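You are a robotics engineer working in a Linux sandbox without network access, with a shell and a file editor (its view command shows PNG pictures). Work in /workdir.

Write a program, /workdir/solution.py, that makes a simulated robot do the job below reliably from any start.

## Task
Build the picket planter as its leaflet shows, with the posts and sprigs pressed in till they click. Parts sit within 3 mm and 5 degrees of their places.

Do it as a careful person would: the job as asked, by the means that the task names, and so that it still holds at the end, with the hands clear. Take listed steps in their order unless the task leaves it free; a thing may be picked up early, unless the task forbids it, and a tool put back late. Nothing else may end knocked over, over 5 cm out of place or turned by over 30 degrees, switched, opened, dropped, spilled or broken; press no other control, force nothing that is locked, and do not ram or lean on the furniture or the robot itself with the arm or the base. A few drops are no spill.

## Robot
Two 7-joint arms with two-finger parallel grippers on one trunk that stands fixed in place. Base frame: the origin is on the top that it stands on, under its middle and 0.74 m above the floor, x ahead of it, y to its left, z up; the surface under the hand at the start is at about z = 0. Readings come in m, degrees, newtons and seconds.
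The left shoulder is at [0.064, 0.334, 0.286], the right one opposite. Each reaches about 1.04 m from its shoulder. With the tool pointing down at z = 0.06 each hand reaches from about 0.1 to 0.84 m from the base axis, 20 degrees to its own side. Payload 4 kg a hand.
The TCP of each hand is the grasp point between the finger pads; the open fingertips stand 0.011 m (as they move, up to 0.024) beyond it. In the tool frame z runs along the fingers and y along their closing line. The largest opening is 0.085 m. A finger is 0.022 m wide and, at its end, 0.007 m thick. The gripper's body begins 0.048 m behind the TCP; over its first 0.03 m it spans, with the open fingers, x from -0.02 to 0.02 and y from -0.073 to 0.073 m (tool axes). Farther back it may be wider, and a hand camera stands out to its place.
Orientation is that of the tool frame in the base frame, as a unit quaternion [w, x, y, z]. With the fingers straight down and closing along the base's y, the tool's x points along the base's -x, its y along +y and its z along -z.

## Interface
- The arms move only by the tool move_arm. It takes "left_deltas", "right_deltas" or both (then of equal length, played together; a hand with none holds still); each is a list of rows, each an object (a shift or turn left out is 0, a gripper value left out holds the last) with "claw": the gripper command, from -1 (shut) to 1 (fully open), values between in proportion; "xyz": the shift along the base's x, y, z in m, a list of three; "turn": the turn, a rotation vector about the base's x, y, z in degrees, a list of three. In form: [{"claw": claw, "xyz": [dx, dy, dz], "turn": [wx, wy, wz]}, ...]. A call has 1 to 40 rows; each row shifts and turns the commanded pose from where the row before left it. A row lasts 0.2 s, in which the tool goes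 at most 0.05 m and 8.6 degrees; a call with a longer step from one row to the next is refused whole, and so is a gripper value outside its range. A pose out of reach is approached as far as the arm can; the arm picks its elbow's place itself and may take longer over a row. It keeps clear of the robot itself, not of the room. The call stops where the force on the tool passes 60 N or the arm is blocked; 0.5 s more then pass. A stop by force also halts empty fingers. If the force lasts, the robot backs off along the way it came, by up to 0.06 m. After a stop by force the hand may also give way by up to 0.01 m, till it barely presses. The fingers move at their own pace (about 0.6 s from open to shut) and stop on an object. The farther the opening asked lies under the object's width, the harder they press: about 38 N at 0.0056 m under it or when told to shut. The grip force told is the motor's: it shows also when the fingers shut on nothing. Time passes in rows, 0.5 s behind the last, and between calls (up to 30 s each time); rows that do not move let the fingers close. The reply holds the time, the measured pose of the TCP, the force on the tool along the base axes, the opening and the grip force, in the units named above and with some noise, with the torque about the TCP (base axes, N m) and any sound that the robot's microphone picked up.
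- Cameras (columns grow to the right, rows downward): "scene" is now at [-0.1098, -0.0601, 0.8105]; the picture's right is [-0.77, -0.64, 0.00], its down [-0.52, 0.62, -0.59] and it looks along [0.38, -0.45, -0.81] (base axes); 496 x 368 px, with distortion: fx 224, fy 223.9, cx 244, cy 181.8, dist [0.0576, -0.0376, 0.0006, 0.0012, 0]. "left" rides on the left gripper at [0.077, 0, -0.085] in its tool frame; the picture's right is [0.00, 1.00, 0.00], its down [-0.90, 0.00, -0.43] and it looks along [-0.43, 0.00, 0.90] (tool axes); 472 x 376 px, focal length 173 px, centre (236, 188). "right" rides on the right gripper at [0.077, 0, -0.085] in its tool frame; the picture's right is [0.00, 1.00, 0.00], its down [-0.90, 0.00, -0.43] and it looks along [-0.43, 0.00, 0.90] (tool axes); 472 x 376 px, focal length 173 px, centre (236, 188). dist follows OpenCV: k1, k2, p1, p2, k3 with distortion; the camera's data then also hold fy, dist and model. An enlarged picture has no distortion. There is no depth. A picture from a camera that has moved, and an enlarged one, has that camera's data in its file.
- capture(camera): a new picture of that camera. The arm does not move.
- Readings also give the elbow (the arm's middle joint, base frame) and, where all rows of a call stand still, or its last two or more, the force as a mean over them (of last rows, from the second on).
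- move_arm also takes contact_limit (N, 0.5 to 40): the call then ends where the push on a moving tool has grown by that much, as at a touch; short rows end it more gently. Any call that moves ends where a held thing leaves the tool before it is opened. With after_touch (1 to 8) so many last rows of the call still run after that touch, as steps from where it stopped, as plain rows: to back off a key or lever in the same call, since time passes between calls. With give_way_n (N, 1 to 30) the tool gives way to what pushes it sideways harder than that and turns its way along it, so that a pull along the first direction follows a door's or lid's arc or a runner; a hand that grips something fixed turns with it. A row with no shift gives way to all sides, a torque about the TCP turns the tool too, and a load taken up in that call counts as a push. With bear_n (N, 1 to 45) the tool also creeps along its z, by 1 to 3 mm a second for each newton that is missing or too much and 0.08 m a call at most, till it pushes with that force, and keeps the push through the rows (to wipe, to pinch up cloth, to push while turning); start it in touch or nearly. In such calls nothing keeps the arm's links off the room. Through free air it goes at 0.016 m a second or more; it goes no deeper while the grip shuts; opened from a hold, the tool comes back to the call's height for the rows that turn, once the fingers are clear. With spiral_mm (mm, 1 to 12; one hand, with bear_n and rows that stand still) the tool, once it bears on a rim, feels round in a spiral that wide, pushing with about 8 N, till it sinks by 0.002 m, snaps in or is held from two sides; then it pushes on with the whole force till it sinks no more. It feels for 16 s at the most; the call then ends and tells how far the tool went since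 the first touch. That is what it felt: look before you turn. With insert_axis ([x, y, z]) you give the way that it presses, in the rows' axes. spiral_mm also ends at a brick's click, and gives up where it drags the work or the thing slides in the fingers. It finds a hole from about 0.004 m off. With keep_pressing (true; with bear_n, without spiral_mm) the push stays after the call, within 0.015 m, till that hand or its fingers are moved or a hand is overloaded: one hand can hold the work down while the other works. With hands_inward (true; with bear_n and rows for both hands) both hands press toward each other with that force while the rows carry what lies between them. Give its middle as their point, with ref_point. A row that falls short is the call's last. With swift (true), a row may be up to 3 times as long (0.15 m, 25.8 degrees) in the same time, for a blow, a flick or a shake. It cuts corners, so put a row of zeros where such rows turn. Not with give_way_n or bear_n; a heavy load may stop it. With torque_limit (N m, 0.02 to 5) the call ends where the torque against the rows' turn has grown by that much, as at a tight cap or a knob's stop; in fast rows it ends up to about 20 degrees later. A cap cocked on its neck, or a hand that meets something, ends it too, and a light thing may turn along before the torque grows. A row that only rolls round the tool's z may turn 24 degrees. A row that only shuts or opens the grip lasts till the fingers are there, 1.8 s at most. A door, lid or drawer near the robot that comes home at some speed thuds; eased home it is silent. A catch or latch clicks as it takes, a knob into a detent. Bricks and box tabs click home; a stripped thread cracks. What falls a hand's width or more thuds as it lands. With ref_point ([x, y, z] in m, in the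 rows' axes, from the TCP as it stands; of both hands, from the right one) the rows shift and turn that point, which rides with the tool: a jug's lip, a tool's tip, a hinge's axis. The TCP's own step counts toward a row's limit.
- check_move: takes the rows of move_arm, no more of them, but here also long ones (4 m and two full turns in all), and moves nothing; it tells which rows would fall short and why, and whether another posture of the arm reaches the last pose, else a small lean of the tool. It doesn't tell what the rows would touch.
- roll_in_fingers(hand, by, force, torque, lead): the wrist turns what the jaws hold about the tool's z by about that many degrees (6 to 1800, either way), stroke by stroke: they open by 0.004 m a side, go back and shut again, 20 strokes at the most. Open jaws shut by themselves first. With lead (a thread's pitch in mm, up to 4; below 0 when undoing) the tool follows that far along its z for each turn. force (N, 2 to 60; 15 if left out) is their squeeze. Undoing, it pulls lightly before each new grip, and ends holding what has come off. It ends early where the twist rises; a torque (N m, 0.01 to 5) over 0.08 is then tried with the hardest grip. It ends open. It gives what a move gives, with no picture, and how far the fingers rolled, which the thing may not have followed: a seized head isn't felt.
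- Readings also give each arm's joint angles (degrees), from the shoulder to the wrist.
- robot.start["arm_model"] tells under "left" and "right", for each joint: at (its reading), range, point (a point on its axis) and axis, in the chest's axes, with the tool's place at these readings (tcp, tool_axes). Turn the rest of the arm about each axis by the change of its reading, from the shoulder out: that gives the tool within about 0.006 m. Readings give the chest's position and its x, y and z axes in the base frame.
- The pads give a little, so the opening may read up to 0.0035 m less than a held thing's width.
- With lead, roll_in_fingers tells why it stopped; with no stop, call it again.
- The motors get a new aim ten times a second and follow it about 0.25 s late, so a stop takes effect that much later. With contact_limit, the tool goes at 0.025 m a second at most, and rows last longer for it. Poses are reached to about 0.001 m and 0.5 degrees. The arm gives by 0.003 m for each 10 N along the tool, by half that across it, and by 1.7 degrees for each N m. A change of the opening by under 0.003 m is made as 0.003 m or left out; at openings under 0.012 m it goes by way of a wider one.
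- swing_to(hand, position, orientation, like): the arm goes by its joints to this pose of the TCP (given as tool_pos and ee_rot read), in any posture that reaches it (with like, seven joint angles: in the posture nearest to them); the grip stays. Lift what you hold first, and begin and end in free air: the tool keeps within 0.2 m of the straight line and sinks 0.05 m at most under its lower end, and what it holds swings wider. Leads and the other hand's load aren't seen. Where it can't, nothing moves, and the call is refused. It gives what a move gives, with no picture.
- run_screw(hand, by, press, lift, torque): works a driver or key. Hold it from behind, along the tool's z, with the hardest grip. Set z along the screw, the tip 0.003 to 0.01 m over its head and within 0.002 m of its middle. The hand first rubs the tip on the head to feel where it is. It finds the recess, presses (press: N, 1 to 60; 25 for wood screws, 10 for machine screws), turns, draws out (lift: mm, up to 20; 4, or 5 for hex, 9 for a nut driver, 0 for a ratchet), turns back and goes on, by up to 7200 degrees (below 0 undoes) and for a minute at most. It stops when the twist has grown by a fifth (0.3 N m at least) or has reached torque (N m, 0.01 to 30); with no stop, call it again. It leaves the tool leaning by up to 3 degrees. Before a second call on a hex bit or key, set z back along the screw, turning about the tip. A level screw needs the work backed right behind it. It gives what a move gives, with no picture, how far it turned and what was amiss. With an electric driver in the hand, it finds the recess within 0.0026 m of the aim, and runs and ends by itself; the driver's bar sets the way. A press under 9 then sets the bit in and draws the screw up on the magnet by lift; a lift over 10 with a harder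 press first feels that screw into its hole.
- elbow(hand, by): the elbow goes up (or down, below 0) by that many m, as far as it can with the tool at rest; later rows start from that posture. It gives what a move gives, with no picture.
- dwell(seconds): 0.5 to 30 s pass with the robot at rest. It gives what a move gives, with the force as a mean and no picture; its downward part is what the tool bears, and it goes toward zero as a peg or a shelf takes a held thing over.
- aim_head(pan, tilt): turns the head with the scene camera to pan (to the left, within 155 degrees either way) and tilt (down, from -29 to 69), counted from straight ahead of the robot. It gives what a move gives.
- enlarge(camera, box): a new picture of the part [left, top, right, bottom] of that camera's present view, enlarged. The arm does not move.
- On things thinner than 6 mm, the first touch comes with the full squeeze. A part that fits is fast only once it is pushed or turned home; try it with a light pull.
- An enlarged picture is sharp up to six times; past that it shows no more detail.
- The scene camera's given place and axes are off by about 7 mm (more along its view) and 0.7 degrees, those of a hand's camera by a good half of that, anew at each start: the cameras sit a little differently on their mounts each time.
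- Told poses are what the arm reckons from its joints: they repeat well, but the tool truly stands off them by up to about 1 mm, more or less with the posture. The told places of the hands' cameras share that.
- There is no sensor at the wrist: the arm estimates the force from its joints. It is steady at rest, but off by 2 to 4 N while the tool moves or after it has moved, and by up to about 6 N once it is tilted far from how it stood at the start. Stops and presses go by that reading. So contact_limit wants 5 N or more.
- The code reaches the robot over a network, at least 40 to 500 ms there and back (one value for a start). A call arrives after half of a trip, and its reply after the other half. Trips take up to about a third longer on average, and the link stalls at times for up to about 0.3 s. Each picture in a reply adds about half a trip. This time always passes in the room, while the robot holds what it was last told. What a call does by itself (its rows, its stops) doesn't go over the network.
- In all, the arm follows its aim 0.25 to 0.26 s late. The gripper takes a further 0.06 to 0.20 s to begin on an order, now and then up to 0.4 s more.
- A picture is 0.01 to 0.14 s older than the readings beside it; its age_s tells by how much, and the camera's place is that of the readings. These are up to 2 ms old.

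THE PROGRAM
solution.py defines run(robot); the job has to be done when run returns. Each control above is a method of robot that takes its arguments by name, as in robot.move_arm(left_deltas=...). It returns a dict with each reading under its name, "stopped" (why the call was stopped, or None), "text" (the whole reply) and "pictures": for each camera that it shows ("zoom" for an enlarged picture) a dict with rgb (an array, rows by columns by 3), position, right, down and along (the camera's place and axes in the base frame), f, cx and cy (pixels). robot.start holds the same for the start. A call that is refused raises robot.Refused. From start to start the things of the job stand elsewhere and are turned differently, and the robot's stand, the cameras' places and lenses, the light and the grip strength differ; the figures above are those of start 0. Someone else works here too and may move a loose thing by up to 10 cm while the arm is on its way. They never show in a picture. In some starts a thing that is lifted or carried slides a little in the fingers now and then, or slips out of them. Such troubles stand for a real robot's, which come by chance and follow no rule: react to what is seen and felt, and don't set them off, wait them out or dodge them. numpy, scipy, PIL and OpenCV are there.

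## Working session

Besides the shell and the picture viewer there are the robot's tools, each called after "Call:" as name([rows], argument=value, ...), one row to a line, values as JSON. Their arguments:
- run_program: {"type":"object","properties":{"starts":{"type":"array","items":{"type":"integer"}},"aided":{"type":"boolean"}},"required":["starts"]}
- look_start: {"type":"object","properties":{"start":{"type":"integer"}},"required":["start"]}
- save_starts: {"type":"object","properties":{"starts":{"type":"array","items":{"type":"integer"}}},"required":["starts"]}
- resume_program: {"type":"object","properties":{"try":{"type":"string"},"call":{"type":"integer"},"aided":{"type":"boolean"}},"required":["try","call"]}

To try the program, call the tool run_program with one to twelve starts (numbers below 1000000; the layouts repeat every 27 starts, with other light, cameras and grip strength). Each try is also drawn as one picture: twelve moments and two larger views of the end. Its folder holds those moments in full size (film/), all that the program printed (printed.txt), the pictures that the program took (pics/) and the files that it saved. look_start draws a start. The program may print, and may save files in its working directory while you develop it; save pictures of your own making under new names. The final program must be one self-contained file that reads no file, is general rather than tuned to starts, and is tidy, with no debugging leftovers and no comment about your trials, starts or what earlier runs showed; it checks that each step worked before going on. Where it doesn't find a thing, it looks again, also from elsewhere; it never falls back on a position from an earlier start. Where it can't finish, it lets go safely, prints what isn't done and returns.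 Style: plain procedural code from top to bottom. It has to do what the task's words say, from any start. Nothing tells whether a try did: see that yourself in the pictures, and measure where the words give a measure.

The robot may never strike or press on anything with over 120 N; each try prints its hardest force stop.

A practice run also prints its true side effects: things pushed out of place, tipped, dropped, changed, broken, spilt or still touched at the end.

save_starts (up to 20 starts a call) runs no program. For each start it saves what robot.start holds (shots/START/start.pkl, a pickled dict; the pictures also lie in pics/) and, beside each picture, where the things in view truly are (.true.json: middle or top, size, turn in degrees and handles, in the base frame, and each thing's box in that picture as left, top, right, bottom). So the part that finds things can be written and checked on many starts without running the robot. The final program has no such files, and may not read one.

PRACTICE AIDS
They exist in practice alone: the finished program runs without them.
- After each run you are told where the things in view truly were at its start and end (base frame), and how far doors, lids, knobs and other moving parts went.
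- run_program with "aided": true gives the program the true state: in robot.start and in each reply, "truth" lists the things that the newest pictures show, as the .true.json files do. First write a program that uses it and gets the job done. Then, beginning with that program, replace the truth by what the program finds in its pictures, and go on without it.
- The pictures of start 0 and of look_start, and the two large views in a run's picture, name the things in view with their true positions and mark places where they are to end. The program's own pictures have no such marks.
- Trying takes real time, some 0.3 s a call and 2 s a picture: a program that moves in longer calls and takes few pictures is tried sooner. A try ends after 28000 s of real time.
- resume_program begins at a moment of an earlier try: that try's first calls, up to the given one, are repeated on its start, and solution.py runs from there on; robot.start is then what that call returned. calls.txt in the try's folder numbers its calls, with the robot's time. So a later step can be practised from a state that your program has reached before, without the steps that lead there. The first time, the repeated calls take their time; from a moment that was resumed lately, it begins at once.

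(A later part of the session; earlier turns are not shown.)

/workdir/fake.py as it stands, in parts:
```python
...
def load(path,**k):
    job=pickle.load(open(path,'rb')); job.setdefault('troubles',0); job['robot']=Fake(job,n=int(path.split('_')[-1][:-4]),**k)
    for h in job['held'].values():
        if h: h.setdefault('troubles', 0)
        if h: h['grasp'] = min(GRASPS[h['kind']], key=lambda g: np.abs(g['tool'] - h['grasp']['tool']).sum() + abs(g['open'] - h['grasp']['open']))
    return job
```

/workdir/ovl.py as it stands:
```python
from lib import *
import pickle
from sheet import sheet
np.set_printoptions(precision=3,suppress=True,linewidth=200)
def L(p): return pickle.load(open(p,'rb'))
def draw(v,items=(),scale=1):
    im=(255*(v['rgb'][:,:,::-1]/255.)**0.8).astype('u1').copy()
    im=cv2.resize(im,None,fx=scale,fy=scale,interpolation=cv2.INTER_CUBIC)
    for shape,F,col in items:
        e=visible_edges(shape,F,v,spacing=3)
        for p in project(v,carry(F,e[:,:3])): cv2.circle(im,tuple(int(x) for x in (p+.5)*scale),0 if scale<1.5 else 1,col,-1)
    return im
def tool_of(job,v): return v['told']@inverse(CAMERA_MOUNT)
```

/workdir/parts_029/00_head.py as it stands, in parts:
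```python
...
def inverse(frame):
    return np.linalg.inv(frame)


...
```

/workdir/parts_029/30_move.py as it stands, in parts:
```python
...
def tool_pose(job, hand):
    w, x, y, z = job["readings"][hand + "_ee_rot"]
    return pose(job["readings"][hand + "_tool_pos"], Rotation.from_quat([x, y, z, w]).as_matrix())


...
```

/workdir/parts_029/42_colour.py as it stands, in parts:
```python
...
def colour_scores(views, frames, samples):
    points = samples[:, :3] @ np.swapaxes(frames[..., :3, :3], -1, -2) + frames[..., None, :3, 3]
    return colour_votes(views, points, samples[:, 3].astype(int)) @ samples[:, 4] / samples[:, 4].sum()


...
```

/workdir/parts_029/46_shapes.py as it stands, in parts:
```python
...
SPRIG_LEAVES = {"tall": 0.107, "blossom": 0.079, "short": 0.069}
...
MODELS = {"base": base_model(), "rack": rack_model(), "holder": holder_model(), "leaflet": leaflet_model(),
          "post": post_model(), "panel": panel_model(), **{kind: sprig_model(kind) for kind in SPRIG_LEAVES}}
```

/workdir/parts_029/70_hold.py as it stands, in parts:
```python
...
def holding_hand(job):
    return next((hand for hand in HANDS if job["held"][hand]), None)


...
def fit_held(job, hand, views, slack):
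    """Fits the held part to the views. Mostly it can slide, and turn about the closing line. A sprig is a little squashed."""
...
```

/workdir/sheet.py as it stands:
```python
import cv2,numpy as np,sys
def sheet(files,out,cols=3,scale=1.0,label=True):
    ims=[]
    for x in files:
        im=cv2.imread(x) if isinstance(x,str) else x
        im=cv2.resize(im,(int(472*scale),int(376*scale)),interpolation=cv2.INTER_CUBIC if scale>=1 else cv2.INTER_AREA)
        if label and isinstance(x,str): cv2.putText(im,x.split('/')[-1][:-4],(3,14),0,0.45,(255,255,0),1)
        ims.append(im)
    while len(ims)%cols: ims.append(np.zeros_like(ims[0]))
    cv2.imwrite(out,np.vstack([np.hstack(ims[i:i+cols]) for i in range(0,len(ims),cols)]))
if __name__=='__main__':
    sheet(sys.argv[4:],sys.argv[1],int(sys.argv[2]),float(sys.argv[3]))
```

```bash
cd /workdir && grep -n "" runs/029_start45/printed.txt | sed -n '125,217p' | cut -c1-200
```

```text
125:  one view 0.47
126:PASS #322 t=725 real=1083 Lt-24/43
127:  grip #329 [ 0.2 -0.7  0.6] [ 0.  -0.1 -0.1] True share 0.54 op 0.0045 err [-0.2  0.6  1.6] tilt 55/55
128:SET #334 t=764 real=1149 9 Lt-24/43
129:  grip #341 [-0.2  0.4 -0.2] [-0.   0.2 -0.2] True share 0.57 op 0.0216 err [-0.6  1.1  1.5] tilt 0/0
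130:  aim [ 244.8 -363.2    0. ] [89.8  0.   0. ] to go [  -1.6  -18.6 -100. ] [ 0.2 -0.2  0. ]
131:  grip #345 [1.3 0.  0.1] [ 0.  -0.6 -0. ] True share 0.57 op 0.0216 err [-0.4  0.1  0.8] tilt 0/1
132:  aim [ 245.3 -363.7    0. ] [89.9  0.   0. ] to go [  1.   -0.7 -29.2] [0.6 0.1 0. ]
133:   creep [0.7 0.2 0.2] [ 0.11 -0.24 -0.04]
134:   creep [-0.3 -0.3 -0.1] [ 0.11 -0.24 -0.04]
135:   #352 move_arm t=827 stopped=- snap
136:PICK #355 t=832 real=1290 blossom Rl-105/26 cost 3.7 give 0.000 [ 126.8 -657.5    4.5] [66.6 63.  68.6]
137:  refit #360 blossom [ 125.9 -656.5    6.6] [70.6 60.4 72.1] 0.64 err [0.2 1.2 1.1] tilt 82/81
138:  refit #364 blossom [ 126.8 -656.9    6.2] [71.4 59.9 73.1] 0.66 err [1.2 0.7 0.2] tilt 82/82
139:  one view 0.73
140:PASS #369 t=878 real=1356 Lt-24/43
141:  grip #380 [-0.8 -0.6 -1. ] [-0.  -0.   0.1] True share 0.53 op 0.0045 err [0.9 1.4 0.3] tilt 77/77
142:SET #385 t=915 real=1410 10 Lt-24/43
143:   #388 swing_to REFUSED it found no way there; nothing moved [ 36.  34.  -6. 112.  78. -48. -78.] [ 49.  51.  28.  35. 138. -75. -29.]
144:  grip #397 [-0. -0.  0.] [ 0.  0. -0.] False share 0.31 op 0.0123 err [-37.5  41.3 -45.7] tilt 73/0
145:  aim [ 245.7 -364.2    0. ] [89.6  0.   0. ] to go [ -0.1  18.5 -99.8] [-0.   0.1  0. ]
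146:Trouble: the blossom is not as it was in the fingers.
147:RECOVER #397 t=940 real=1460 left [0.2414, -0.4332, 0.3037] op 0.0123 gf 31 F [-0.2, -1.0, -2.4] M [-0.05, -0.07, 0.0] right [0.0337, -0.4474, 0.2841] op 0.0228 gf 0 F [0.5, -0.1, -0.3] M [-0.04, 
148:   #398 swing_to REFUSED it found no way there; nothing moved [ 88.  57.  36.  23. 158. -78.   5.] [ 53.   5.  11.  58.  96. -24.   4.]
149:   #402 swing_to REFUSED it found no way there; nothing moved [ 56.   2.  14.  60.  93. -22.   4.] [ 23. -15.   6.  69.  39.  41.   5.]
150:   #403 swing_to REFUSED it found no way there; nothing moved [ 56.   2.  14.  60.  93. -22.   4.] [40. -7. 10. 64. 66.  9.  5.]
151:STOCK #424 t=997 real=1584 base [ 244.6 -364.2    0. ] [89.9  0.   0. ] rack [ 357.2 -157.2    0. ] [3.7 0.  0. ] holder [ 265.5 -559.7    0. ] [0.2 0.  0. ] edge -0.734 missing []
152:      short [ 230.6 -594.8    7. ] [0. 0. 0.]
153:      short [ 327.  -629.8   28.2] [125.6  88.1 149.2]
154:      short [ 275.2 -572.1   38.8] [ 90.   81.2 153.3]
155:      short [ 500.2 -574.9   26.8] [ -47.3   88.2 -179. ]
156:SET #424 t=997 real=1584 10 Lt-24/43
157:   #428 swing_to REFUSED it found no way there; nothing moved [ 27.   5.  -9.  57. -63.  37.   3.] [  53.   40.  -12.   43. -122.   -6.    5.]
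158:   #430 swing_to REFUSED it found no way there; nothing moved [ 33.  14. -10.  54. -77.  26.   3.] [  46.   31.  -11.   47. -107.    5.    5.]
159:  grip #440 [ 1.6 37.  12.3] [ 0.2  1.  11.8] True share 0.39 op 0.0141 err [-19.9  32.1 -35.6] tilt 73/12
160:  aim [ 245.7 -363.9    0. ] [89.6  0.   0. ] to go [  -1.3   25.1 -107.7] [ 2.1 11.5 -0.4]
161:Trouble: the blossom can't be set in as it is held.
162:RECOVER #440 t=1053 real=1686 left [0.2406, -0.4341, 0.3043] op 0.0141 gf 32 F [-0.2, -1.3, -1.2] M [0.03, -0.2, 0.1] right [0.0957, -0.4938, 0.24] op 0.0228 gf 0 F [-2.4, -0.2, -1.6] M [-0.12, -0
163:   #441 swing_to REFUSED it found no way there; nothing moved [  78.   58.  -21.   21. -148.  -80.   -7.] [  50.   35.  -20.   32. -115.   -5.   -5.]
164:   #444 swing_to REFUSED it found no way there; nothing moved [  52.   36.  -21.   31. -116.  -12.   -6.] [  39.   26.  -19.   36. -101.   23.   -5.]
165:STOCK #462 t=1104 real=1792 base [ 246.4 -364.8    0. ] [89.4  0.   0. ] rack [ 358.7 -158.6    0. ] [3.6 0.  0. ] holder [ 265.6 -560.7    0. ] [0.1 0.  0. ] edge -0.734 missing []
166:      short [ 230.7 -595.8    7. ] [0. 0. 0.]
167:      short [ 327.  -631.8   26.9] [130.7  88.2 154.3]
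168:      short [ 274.7 -573.7   36.4] [112.   83.6 174.8]
169:      short [ 497.7 -576.5   47.9] [ -46.7   79.6 -177.1]
170:PASS #462 t=1104 real=1793 Rl-90/26
171:  grip #469 [-0.  0.  0.] [0. 0. 0.] False share 0.16 op 0.0141 err [ 47.6 -19.1  14.5] tilt 23/58
172:Trouble: the blossom is not as it was in the fingers.
173:RECOVER #469 t=1133 real=1836 left [0.3095, -0.1953, 0.272] op 0.0141 gf 32 F [-2.3, 1.9, -4.1] M [-0.62, -0.45, 0.02] right [0.3858, -0.3211, 0.2798] op 0.0261 gf 0 F [-0.2, -0.4, -1.3] M [0.24, 
174:STOCK #484 t=1174 real=1929 base [ 245.5 -364.3    0. ] [89.7  0.   0. ] rack [ 358. -158.    0.] [3.7 0.  0. ] holder [ 266.  -559.7    0. ] [0.3 0.  0. ] edge -0.734 missing []
175:      short [ 231.2 -594.9    7. ] [0. 0. 0.]
176:      short [ 328.3 -630.3   27.2] [ 157.3   88.  -178.5]
177:      short [ 501.  -575.2   20.3] [132.3  83.7  -0.6]
178:      short [ 275.7 -573.5   35.8] [112.3  84.  175.6]
179:PASS #484 t=1174 real=1929 Rl-90/26
180:  grip #491 [-0.  0.  0.] [0. 0. 0.] False share 0.17 op 0.0141 err [51.7  5.3 10.6] tilt 39/63
181:Trouble: the blossom is not as it was in the fingers.
182:RECOVER #491 t=1204 real=1975 left [0.3996, -0.1934, 0.2576] op 0.0141 gf 32 F [-2.4, 0.6, -3.0] M [-0.26, -0.46, 0.13] right [0.4907, -0.3122, 0.2731] op 0.0261 gf 0 F [0.5, -2.4, -1.2] M [0.23, 
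183:STOCK #508 t=1250 real=2066 base [ 245.8 -364.6    0. ] [89.7  0.   0. ] rack [ 358.9 -157.1    0. ] [3.8 0.  0. ] holder [ 264.7 -560.4    0. ] [-0.2  0.   0. ] edge -0.734 missing []
184:      short [ 229.6 -595.3    7. ] [0. 0. 0.]
185:      short [ 275.5 -575.4   37.1] [ 122.1   80.8 -174.3]
186:      short [ 326.7 -630.6   26.6] [-22.6  88.5   1.7]
187:      short [ 499.  -575.8   26.1] [-49.3  88.5 179.5]
188:LAY #508 t=1250 real=2066 left
189:   #520 move_arm t=1302 stopped=stopped in row 2 (left hand): touch 
190:   #521 move_arm t=1304 stopped=- thud
191:PICK #522 t=1305 real=2162 blossom Rt-36/43 cost 1.7 give 0.000 [ 152.6 -229.   114.5] [ 61.7  75.4 -84.7]
192:  refit #532 blossom [ 152.6 -229.   114.5] [ 61.7  75.4 -84.7] 0.18 err [-10.3 -13.6  99.4] tilt 80/89
193:Trouble: the blossom is not where it was.
194:RECOVER #532 t=1336 real=2190 left [0.3215, 0.3286, 0.664] op 0.0399 gf 0 F [-2.8, -0.9, -1.5] M [-0.06, -0.52, 0.13] right [0.0944, -0.1858, 0.2587] op 0.0261 gf 0 F [1.0, -1.4, -0.1] M [0.26, 0.
195:STOCK #546 t=1364 real=2235 base [ 246.2 -364.9    0. ] [89.7  0.   0. ] rack [ 359.4 -158.     0. ] [3.8 0.  0. ] holder [ 266.2 -560.7    0. ] [0.1 0.  0. ] edge -0.734 missing []
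196:      short [ 231.2 -595.7    7. ] [0. 0. 0.]
197:      short [ 500.9 -576.4   26.1] [-93.9  88.5 134.9]
198:      short [ 275.7 -572.4   38.8] [ 118.5   84.7 -178.5]
199:      short [ 326.9 -630.2   28.6] [-171.4   89.1 -147.4]
200:      blossom [ 154.3 -224.6    2.3] [-152.4   65.    68.1]
201:PICK #546 t=1364 real=2240 blossom Ll-75/26 cost 2.5 give 0.000 [ 154.3 -224.6    2.3] [-152.4   65.    68.1]
202:  refit #550 blossom [ 156.4 -223.4    5.1] [-137.5   33.3   78.9] 0.59 err [1.2 0.4 1.3] tilt 80/81
203:  refit #556 blossom [ 155.5 -224.     3.8] [-138.    31.8   78.5] 0.51 err [0.9 0.2 0.8] tilt 80/80
204:  one view 0.43
205:PASS #561 t=1420 real=2297 Rt-12/43
206:  grip #568 [-0.2  2.4  0.8] [0.1 1.1 2.6] True share 0.57 op 0.0048 err [ 0.1 -0.5  0.6] tilt 51/51
207:SET #573 t=1458 real=2358 10 Rt-12/43
208:  grip #581 [-0.9 -0.   0.4] [0.  0.5 0.3] True share 0.54 op 0.0213 err [0.6 0.2 1.8] tilt 0/1
209:  aim [ 245.6 -364.4    0. ] [89.7  0.   0. ] to go [   0.5   20.  -100.3] [-0.4  0.5  0. ]
210:  grip #585 [ 1.2 -1.3  0.3] [ 0.  -0.5 -0.8] True share 0.62 op 0.0285 err [0.8 0.2 0.6] tilt 1/1
211:  aim [ 245.5 -364.5    0. ] [89.8  0.   0. ] to go [ -0.5  -0.4 -30.1] [ 0.4 -0.6  0. ]
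212:   creep [ 0.8 -0.2  0.2] [-0.11  0.27 -0.05]
213:   creep [-0.8 -0.2  0.2] [ 0.22 -0.24 -0.11]
214:   #588 move_arm t=1504 stopped=stopped in row 18 (right hand): touch snap
215:PICK #591 t=1508 real=2465 short Rt-12/45 cost 0.9 give 0.000 [ 231.2 -595.7    7. ] [0. 0. 0.]
216:  refit #596 short [ 230.6 -595.3    8.4] [0.  0.  0.1] 0.86 err [ 0.7 -0.4  1.9] tilt 0/0
217:  one view 0.83
```

```bash
cd /workdir && python3 - <<'E'
from ovl import *
ims=[]
for n in (379,380,396,397,468,469):
    v=L('runs/029_start45/v%d.pkl'%n); ims.append(cv2.resize(draw(v),(472,376)))
cv2.imwrite('tmp/a.png',np.vstack([np.hstack(ims[0::2]),np.hstack(ims[1::2])]))
E
grep -h "grip #" runs/02[689]*/printed.txt | grep -o "op [0-9.]*" | sort | uniq -c | awk '{printf "%s:%s ",$3,$1}'
```

```text
0.0039:3 0.0040:6 0.0041:1 0.0042:1 0.0043:12 0.0044:40 0.0045:5 0.0046:7 0.0047:6 0.0048:17 0.0049:5 0.0079:35 0.0080:123 0.0081:17 0.0082:16 0.0123:1 0.0141:3 0.0172:1 0.0179:49 0.0180:128 0.0181:44 0.0199:1 0.0201:3 0.0203:2 0.0204:1 0.0205:2 0.0207:5 0.0208:15 0.0209:4 0.0211:4 0.0212:14 0.0213:9 0.0215:2 0.0216:6 0.0217:4 0.0218:1 0.0219:2 0.0220:15 0.0221:3 0.0223:7 0.0224:34 0.0226:4 0.0227:2 0.0228:54 0.0229:9 0.0230:3 0.0231:7 0.0232:17 0.0235:1 0.0236:1 0.0237:2 0.0248:1 0.0272:1 0.0273:1 0.0274:1 0.0275:2 0.0276:3 0.0277:2 0.0279:2 0.0280:1 0.0281:8 0.0283:6 0.0284:9 0.0285:5 0.0286:1 0.0291:1 0.0292:3 0.0293:6 0.0295:2 0.0296:10 0.0297:1 0.0299:3 0.0300:14 0.0303:3 0.0304:25 0.0305:3 0.0307:4 0.0308:7 0.0309:1 0.0311:2 0.0312:1 0.0315:1 0.0317:1 
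```

View /workdir/tmp/a.png

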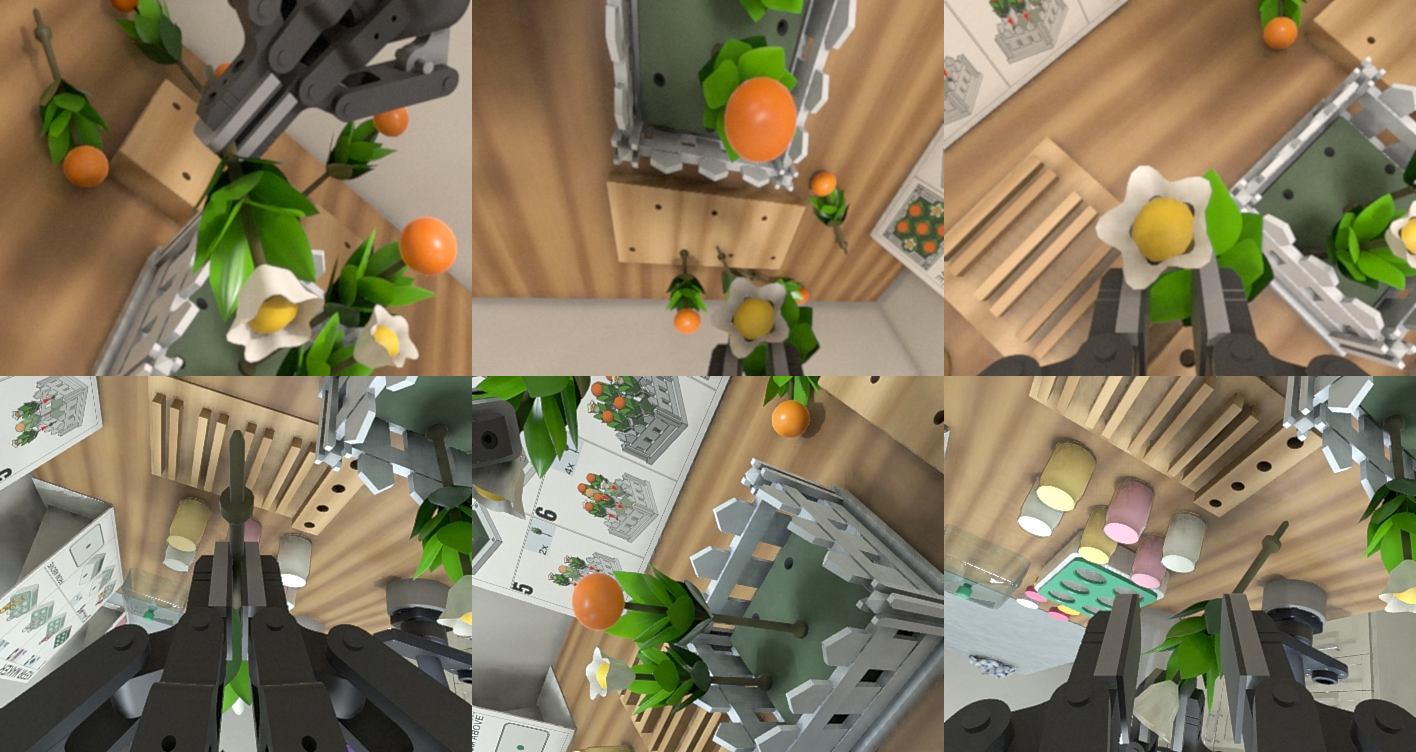

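```bash
cd /workdir && cat t_grip.py; cat parts/50_room.py; cat ed.py; cat build.sh; cat rep.py
```

```text
from lib import *
import pickle
V=pickle.load(open('runs/010_start0/views.pkl','rb'))
ims=[]
for v in V[:4]:
    im=cv2.resize(v['rgb'][:,:,::-1],None,fx=2,fy=2,interpolation=cv2.INTER_CUBIC)
    im=(255*(im/255.)**0.6).astype('u1')
    for b in place_balls(v['tool'],np.vstack([WRIST_BALLS,finger_balls(v['op'])])):
        p=project(v,b[:3])*2; r=2*v['f']*b[3]/np.linalg.norm(b[:3]-v['frame'][:3,3])
        cv2.circle(im,tuple(int(x) for x in p),int(r),(0,0,255),1)
    ims.append(im[:,230:720])
cv2.imwrite('v/a.png',np.hstack(ims))
ims=[]
for v in V[4:]:
    im=cv2.resize(v['rgb'][:,:,::-1],None,fx=2,fy=2,interpolation=cv2.INTER_CUBIC)
    ims.append(im)
v=V[5]
for z in np.arange(0,0.8,0.1):
    for x in np.arange(-0.2,0.15,0.05):
        p=project(v,[x,0,z])*2
        cv2.circle(ims[1],tuple(int(x) for x in p),2,(0,0,255) if abs(x)>1e-6 else (0,255,0),-1)
arm=read_arm(pickle.load(open('shots/0/start.pkl','rb'))['arm_model']['right'],np.array([0,0,.2858]))
for b in arm_balls(arm,np.array([[71.0, 19.4, 99.5, 106.7, -19.7, 77.3, -146.6]]),np.empty((0,4)))[0][:0]:
    pass
cv2.imwrite('v/b.png',np.hstack(ims))

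# ---------------------------------------------------------------- the room

POLE = [rod((0.0, 0, 0.06), (-0.14, 0, 0.78), 0.028), rod((-0.125, -0.02, 0.81), (-0.125, -0.02, 0.81), 0.11),
        slab((-0.08, -0.03, 0), (0.088, 0.03, 0.068)), rod((0, 0, 0), (0, 0, 0.01), 0.048)]
WALL_GAP = 0.012
PARKED = {"left": np.array([0.0, -28, 0, 75, 0, 85, 100]), "right": np.array([0.0, -28, 0, 75, 0, 85, -100])}


def table_grid(xs, ys, height=0.0):
    return np.stack([*np.meshgrid(xs, ys, indexing="ij"), np.full((len(xs), len(ys)), height)], -1)


def is_wood(rgb):
    red, green, _ = tints(rgb)
    return (red > 0.11) & (red < 0.6) & (green > 0.17) & (red + green > 0.38)


def table_edge(view):
    """The y of the table's right edge, beside which the wall stands."""
    xs, ys = np.arange(-0.1, 0.72, 0.005), np.arange(0.0, -1.3, -0.005)
    wood = ndimage.binary_opening(is_wood(sample(view["rgb"], project(view, table_grid(xs, ys)))), np.ones((3, 3)))
    columns = np.flatnonzero(wood.sum(0) > 8)
    return ys[columns.max()] if len(columns) > 30 else None


def obstacles(job, spared=None, give=0.0):
    """The table, then everything else but the arms, what they hold and the spared part. Lying sprigs count as thinner by `give`."""
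    solids = [slab((-1, -2, -1), (2, 2, 0)), slab((-2, -3, -1), (2, job["edge"] - WALL_GAP, 2)), slab((job["far"] + WALL_GAP, -2, -1), (2, 2, 2)),
              slab((-2, -3, -1), (2, job["edge"] - WALL_GAP / 2, 0.1))] + POLE
    if job["leaflet"] is None:
        return solids + [slab((-0.1, -2, 0), (2, 2, 0.225)), slab((0.57, -2, 0), (2, 2, 0.3))]
    solids += [slab((0.05, job["border"], 0), (2, 2, 0.11)), slab((0.05, job["border"] + 0.12, 0), (2, 2, 0.18)),
               box(pose((0.52, job["leaflet"][1, 3] + 1.3, 0), turn(Y, 19)) @ pose((0.1, 0, 0.16)), (0.1, 1, 0.2))]
    for name in ("base", "rack", "holder", "leaflet"):
        if job[name] is not None:
            solids += placed_solids(job[name], MODELS[name]["solids"])
    for part in job["loose"] + built_parts(job):
        if part is not spared:
            soft = give * (part["kind"] in SPRIG_LEAVES and not is_upright(part))
            solids += [(frame, half, radius - soft) for frame, half, radius in part_solids(part)]
    return solids


def keep_out(job):
    """The room that the finished planter takes."""
    return box(job["base"], (0.095, 0.095, 0.25))


def built_parts(job):
    return [{"kind": PLACES[k][0], "frame": job["base"] @ PLACES[k][1]} for k in job["built"]]


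def park(job, hand):
    if np.abs(joint_angles(job, hand) - PARKED[hand])[:6].max() > 5:
        swing(job, hand, [np.append(PARKED[hand][:6], np.clip(joint_angles(job, hand)[6], -150, 150))])



def joined_shape(name, parts):
    """A thing with the parts that stand in it (kinds and frames in its own frame) as one shape."""
    pieces, edges = list(MODELS[name]["shape"]["pieces"]), [MODELS[name]["shape"]["edges"]]
    for kind, frame in parts:
        shape = MODELS[kind]["shape"]
        pieces += placed_pieces(frame, shape["pieces"])
        if kind not in SPRIG_LEAVES:
            edges.append(np.hstack([carry(frame, shape["edges"][:, :3]), shape["edges"][:, 3:] @ frame[:3, :3].T]))
    return {"pieces": pieces, "edges": np.vstack(edges), "turned": []}


def planter_shape(job):
    return joined_shape("base", [PLACES[place] for place in job["built"]])
import glob
def find(name):
    for p in sorted(glob.glob('/workdir/parts/*.py')):
        s = open(p).read(); a = s.find('\ndef %s(' % name)
        if a >= 0:
            b = s.find('\n\n\n', a + 1); b = len(s.rstrip('\n')) if b < 0 else b
            return p, s, a + 1, b
    raise KeyError(name)
def put(name, text):
    p, s, a, b = find(name); open(p, 'w').write(s[:a] + text.strip('\n') + s[b:])
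def drop(name):
    p, s, a, b = find(name); open(p, 'w').write(s[:a] + s[b + 3:])
def after(name, text):
    p, s, a, b = find(name); open(p, 'w').write(s[:b] + '\n\n\n' + text.strip('\n') + s[b:])
def sub(old, new):
    hits = [p for p in sorted(glob.glob('/workdir/parts/*.py')) if old in open(p).read()]
    assert len(hits) == 1 and open(hits[0]).read().count(old) == 1, (old, hits)
    s = open(hits[0]).read(); open(hits[0], 'w').write(s.replace(old, new))
#!/bin/bash
# usage: build.sh [experiment file]
cd /workdir
cat parts/*.py > lib.py
if [ -n "$1" ]; then cat lib.py "$@" > solution.py; else cp lib.py solution.py; fi
python3 -m py_compile solution.py
import re,sys,glob
for d in sorted(glob.glob(sys.argv[1])):
    out=[]
    for l in open(d+'/printed.txt'):
        l=l.rstrip()
        if m:=re.match(r'PICK (#\d+) \S+ \S+ (\w+) (\S+)',l): out.append('\n  %s %s %s'%(m[1],m[2],m[3]))
        elif m:=re.match(r'PASS \S+ \S+ \S+ (\S+)',l): out.append('>'+m[1])
        elif m:=re.match(r'SET (\S+) \S+ \S+ (\d+)',l): out.append('SET%s'%m[2])
        elif m:=re.match(r'(LAY|PRESS) (\S+)',l): out.append(m[1]+m[2])
        elif l.startswith('Trouble'): out.append('[%s]'%l[9:70])
        elif l.startswith('RECOVER'): out.append(l.split()[1])
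        elif 'spiral' in l: out.append('sp')
        elif 'REFUSED' in l: out.append('r')
        elif ' OFF ' in l: out.append('off')
        elif 'snap' in l: out.append('!')
        elif 'thud' in l: out.append('THUD')
        elif 'stopped=' in l and 'touch' in l: out.append('t'+re.search(r'row (\d+)',l)[1])
        elif 'stopped=' in l and 'sank' not in l: out.append('{%s}'%l.strip()[:110])
        elif 'seated False' in l: out.append('unseated')
        elif l.startswith('STOCK') and 'missing []' not in l: out.append(l[l.index('missing'):])
        elif l.startswith(('END','Not done','The planter','Traceback')): out.append('\n  '+l)
    txt=' '.join(out); txt=re.sub(r'(r ){4,}',lambda m:'r*%d '%(len(m[0])//2),txt)
    print(d,txt.replace(' \n ',' |') if len(sys.argv)>2 else txt)
```

```bash
cd /workdir && grep -h RECOVER runs/02[689]*/printed.txt | grep -o "op [0-9.]* gf [1-9][0-9]*" | sort | uniq -c; cat > t_col.py <<'E'
from ovl import *
from fake import load
import glob,re,sys
out=[]
for d in sys.argv[1:]:
    step=None
    for l in open(d+'/printed.txt'):
        if l[:4] in('SET ','PASS'): step=int(l.split()[1][1:]); what=l[:4]; k=0; job=None
        elif l[:4] in('PICK','RECO','LAY '): step=None
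        elif l.startswith('  grip') and step:
            m=re.match(r'  grip #(\d+) .* share ([\d.]+) op ([\d.]+) err \[(.*?)\]',l)
            if not m: continue
            n=int(m[1])
            if job is None: job=load('%s/job_%d.pkl'%(d,step))
            hand=holding_hand(job); kind=job['held'][hand]['kind']
            if k>1 or kind not in SPRIG_LEAVES and n%4: continue
            views=[L('%s/v%d.pkl'%(d,i)) for i in(n-1,n)]
            for v in views:
                T=tool_of(job,v); x,y,z,w=Rotation.from_matrix(T[:3,:3]).as_quat()
                job['readings'].update({v['camera']+'_tool_pos':T[:3,3],v['camera']+'_ee_rot':[w,x,y,z]})
            job['readings'][hand+'_opening']=float(m[3])
            F,s=fit_held(job,hand,views,1)
            S=MODELS[kind].get('lying',MODELS[kind]['samples'])
            print(d[5:],what,n,k,kind,'log %s err %.0f'%(m[2],np.linalg.norm(np.array(m[4].split(),float))),'near %.2f colour %.2f'%(s,colour_scores(views,F,MODELS[kind]['samples'])),'%.2f'%colour_scores(views,F,S),flush=True)
            if s>.33: job['held'][hand]['grip']=inverse(tool_pose(job,hand))@F
            k+=1
E
(python3 t_col.py runs/029_start{45,29,32,35,36} > tmp/c1.txt & python3 t_col.py runs/029_start{37,38,39,41,42,44} > tmp/c2.txt; wait); cat tmp/c1.txt tmp/c2.txt | awk '{k=$2" "$4" "$5; c[k]=c[k]" "$13} END{for(k in c) print k, c[k]}' | sort | python3 -c "
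import sys,numpy as np
for l in sys.stdin:
    w=l.split(); v=np.array(w[3:],float); print(w[:3],len(v),np.sort(v)[:5],np.median(v))"; awk '$9>8' tmp/c1.txt tmp/c2.txt
```

```text
      1 op 0.0000 gf 22
      2 op 0.0000 gf 27
      1 op 0.0000 gf 29
      1 op 0.0000 gf 31
      1 op 0.0080 gf 34
      1 op 0.0080 gf 42
      8 op 0.0080 gf 43
      1 op 0.0123 gf 31
      3 op 0.0141 gf 32
      1 op 0.0180 gf 37
      1 op 0.0220 gf 42
      1 op 0.0224 gf 34
      1 op 0.0224 gf 37
      1 op 0.0225 gf 32
['PASS', '0', 'blossom'] 28 [0.15 0.17 0.35 0.45 0.46] 0.555
['PASS', '0', 'short'] 43 [0.52 0.57 0.6  0.6  0.61] 0.66
['PASS', '0', 'tall'] 7 [0.59 0.6  0.67 0.7  0.73] 0.7
['SET', '0', 'blossom'] 24 [0.14 0.2  0.54 0.55 0.58] 0.645
['SET', '0', 'panel'] 13 [0.79 0.8  0.8  0.83 0.85] 0.86
['SET', '0', 'post'] 9 [0.62 0.65 0.76 0.8  0.82] 0.82
['SET', '0', 'short'] 45 [0.47 0.63 0.63 0.64 0.68] 0.76
['SET', '0', 'tall'] 11 [0.75 0.76 0.77 0.77 0.78] 0.8
['SET', '1', 'blossom'] 22 [0.55 0.58 0.59 0.6  0.6 ] 0.64
['SET', '1', 'panel'] 13 [0.79 0.8  0.82 0.82 0.84] 0.86
['SET', '1', 'post'] 9 [0.57 0.61 0.72 0.81 0.84] 0.84
['SET', '1', 'short'] 45 [0.48 0.51 0.54 0.54 0.62] 0.75
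['SET', '1', 'tall'] 11 [0.73 0.77 0.79 0.79 0.81] 0.81
029_start45 SET  397 0 blossom log 0.31 err 72 near 0.15 colour 0.14 0.14
029_start45 SET  440 0 blossom log 0.39 err 52 near 0.18 colour 0.20 0.20
029_start45 PASS 469 0 blossom log 0.16 err 53 near 0.10 colour 0.15 0.15
029_start45 PASS 491 0 blossom log 0.17 err 53 near 0.13 colour 0.17 0.17
029_start45 SET  611 1 short log 0.48 err 13 near 0.36 colour 0.78 0.78
029_start44 PASS 426 0 blossom log 0.50 err 9 near 0.46 colour 0.64 0.64
```

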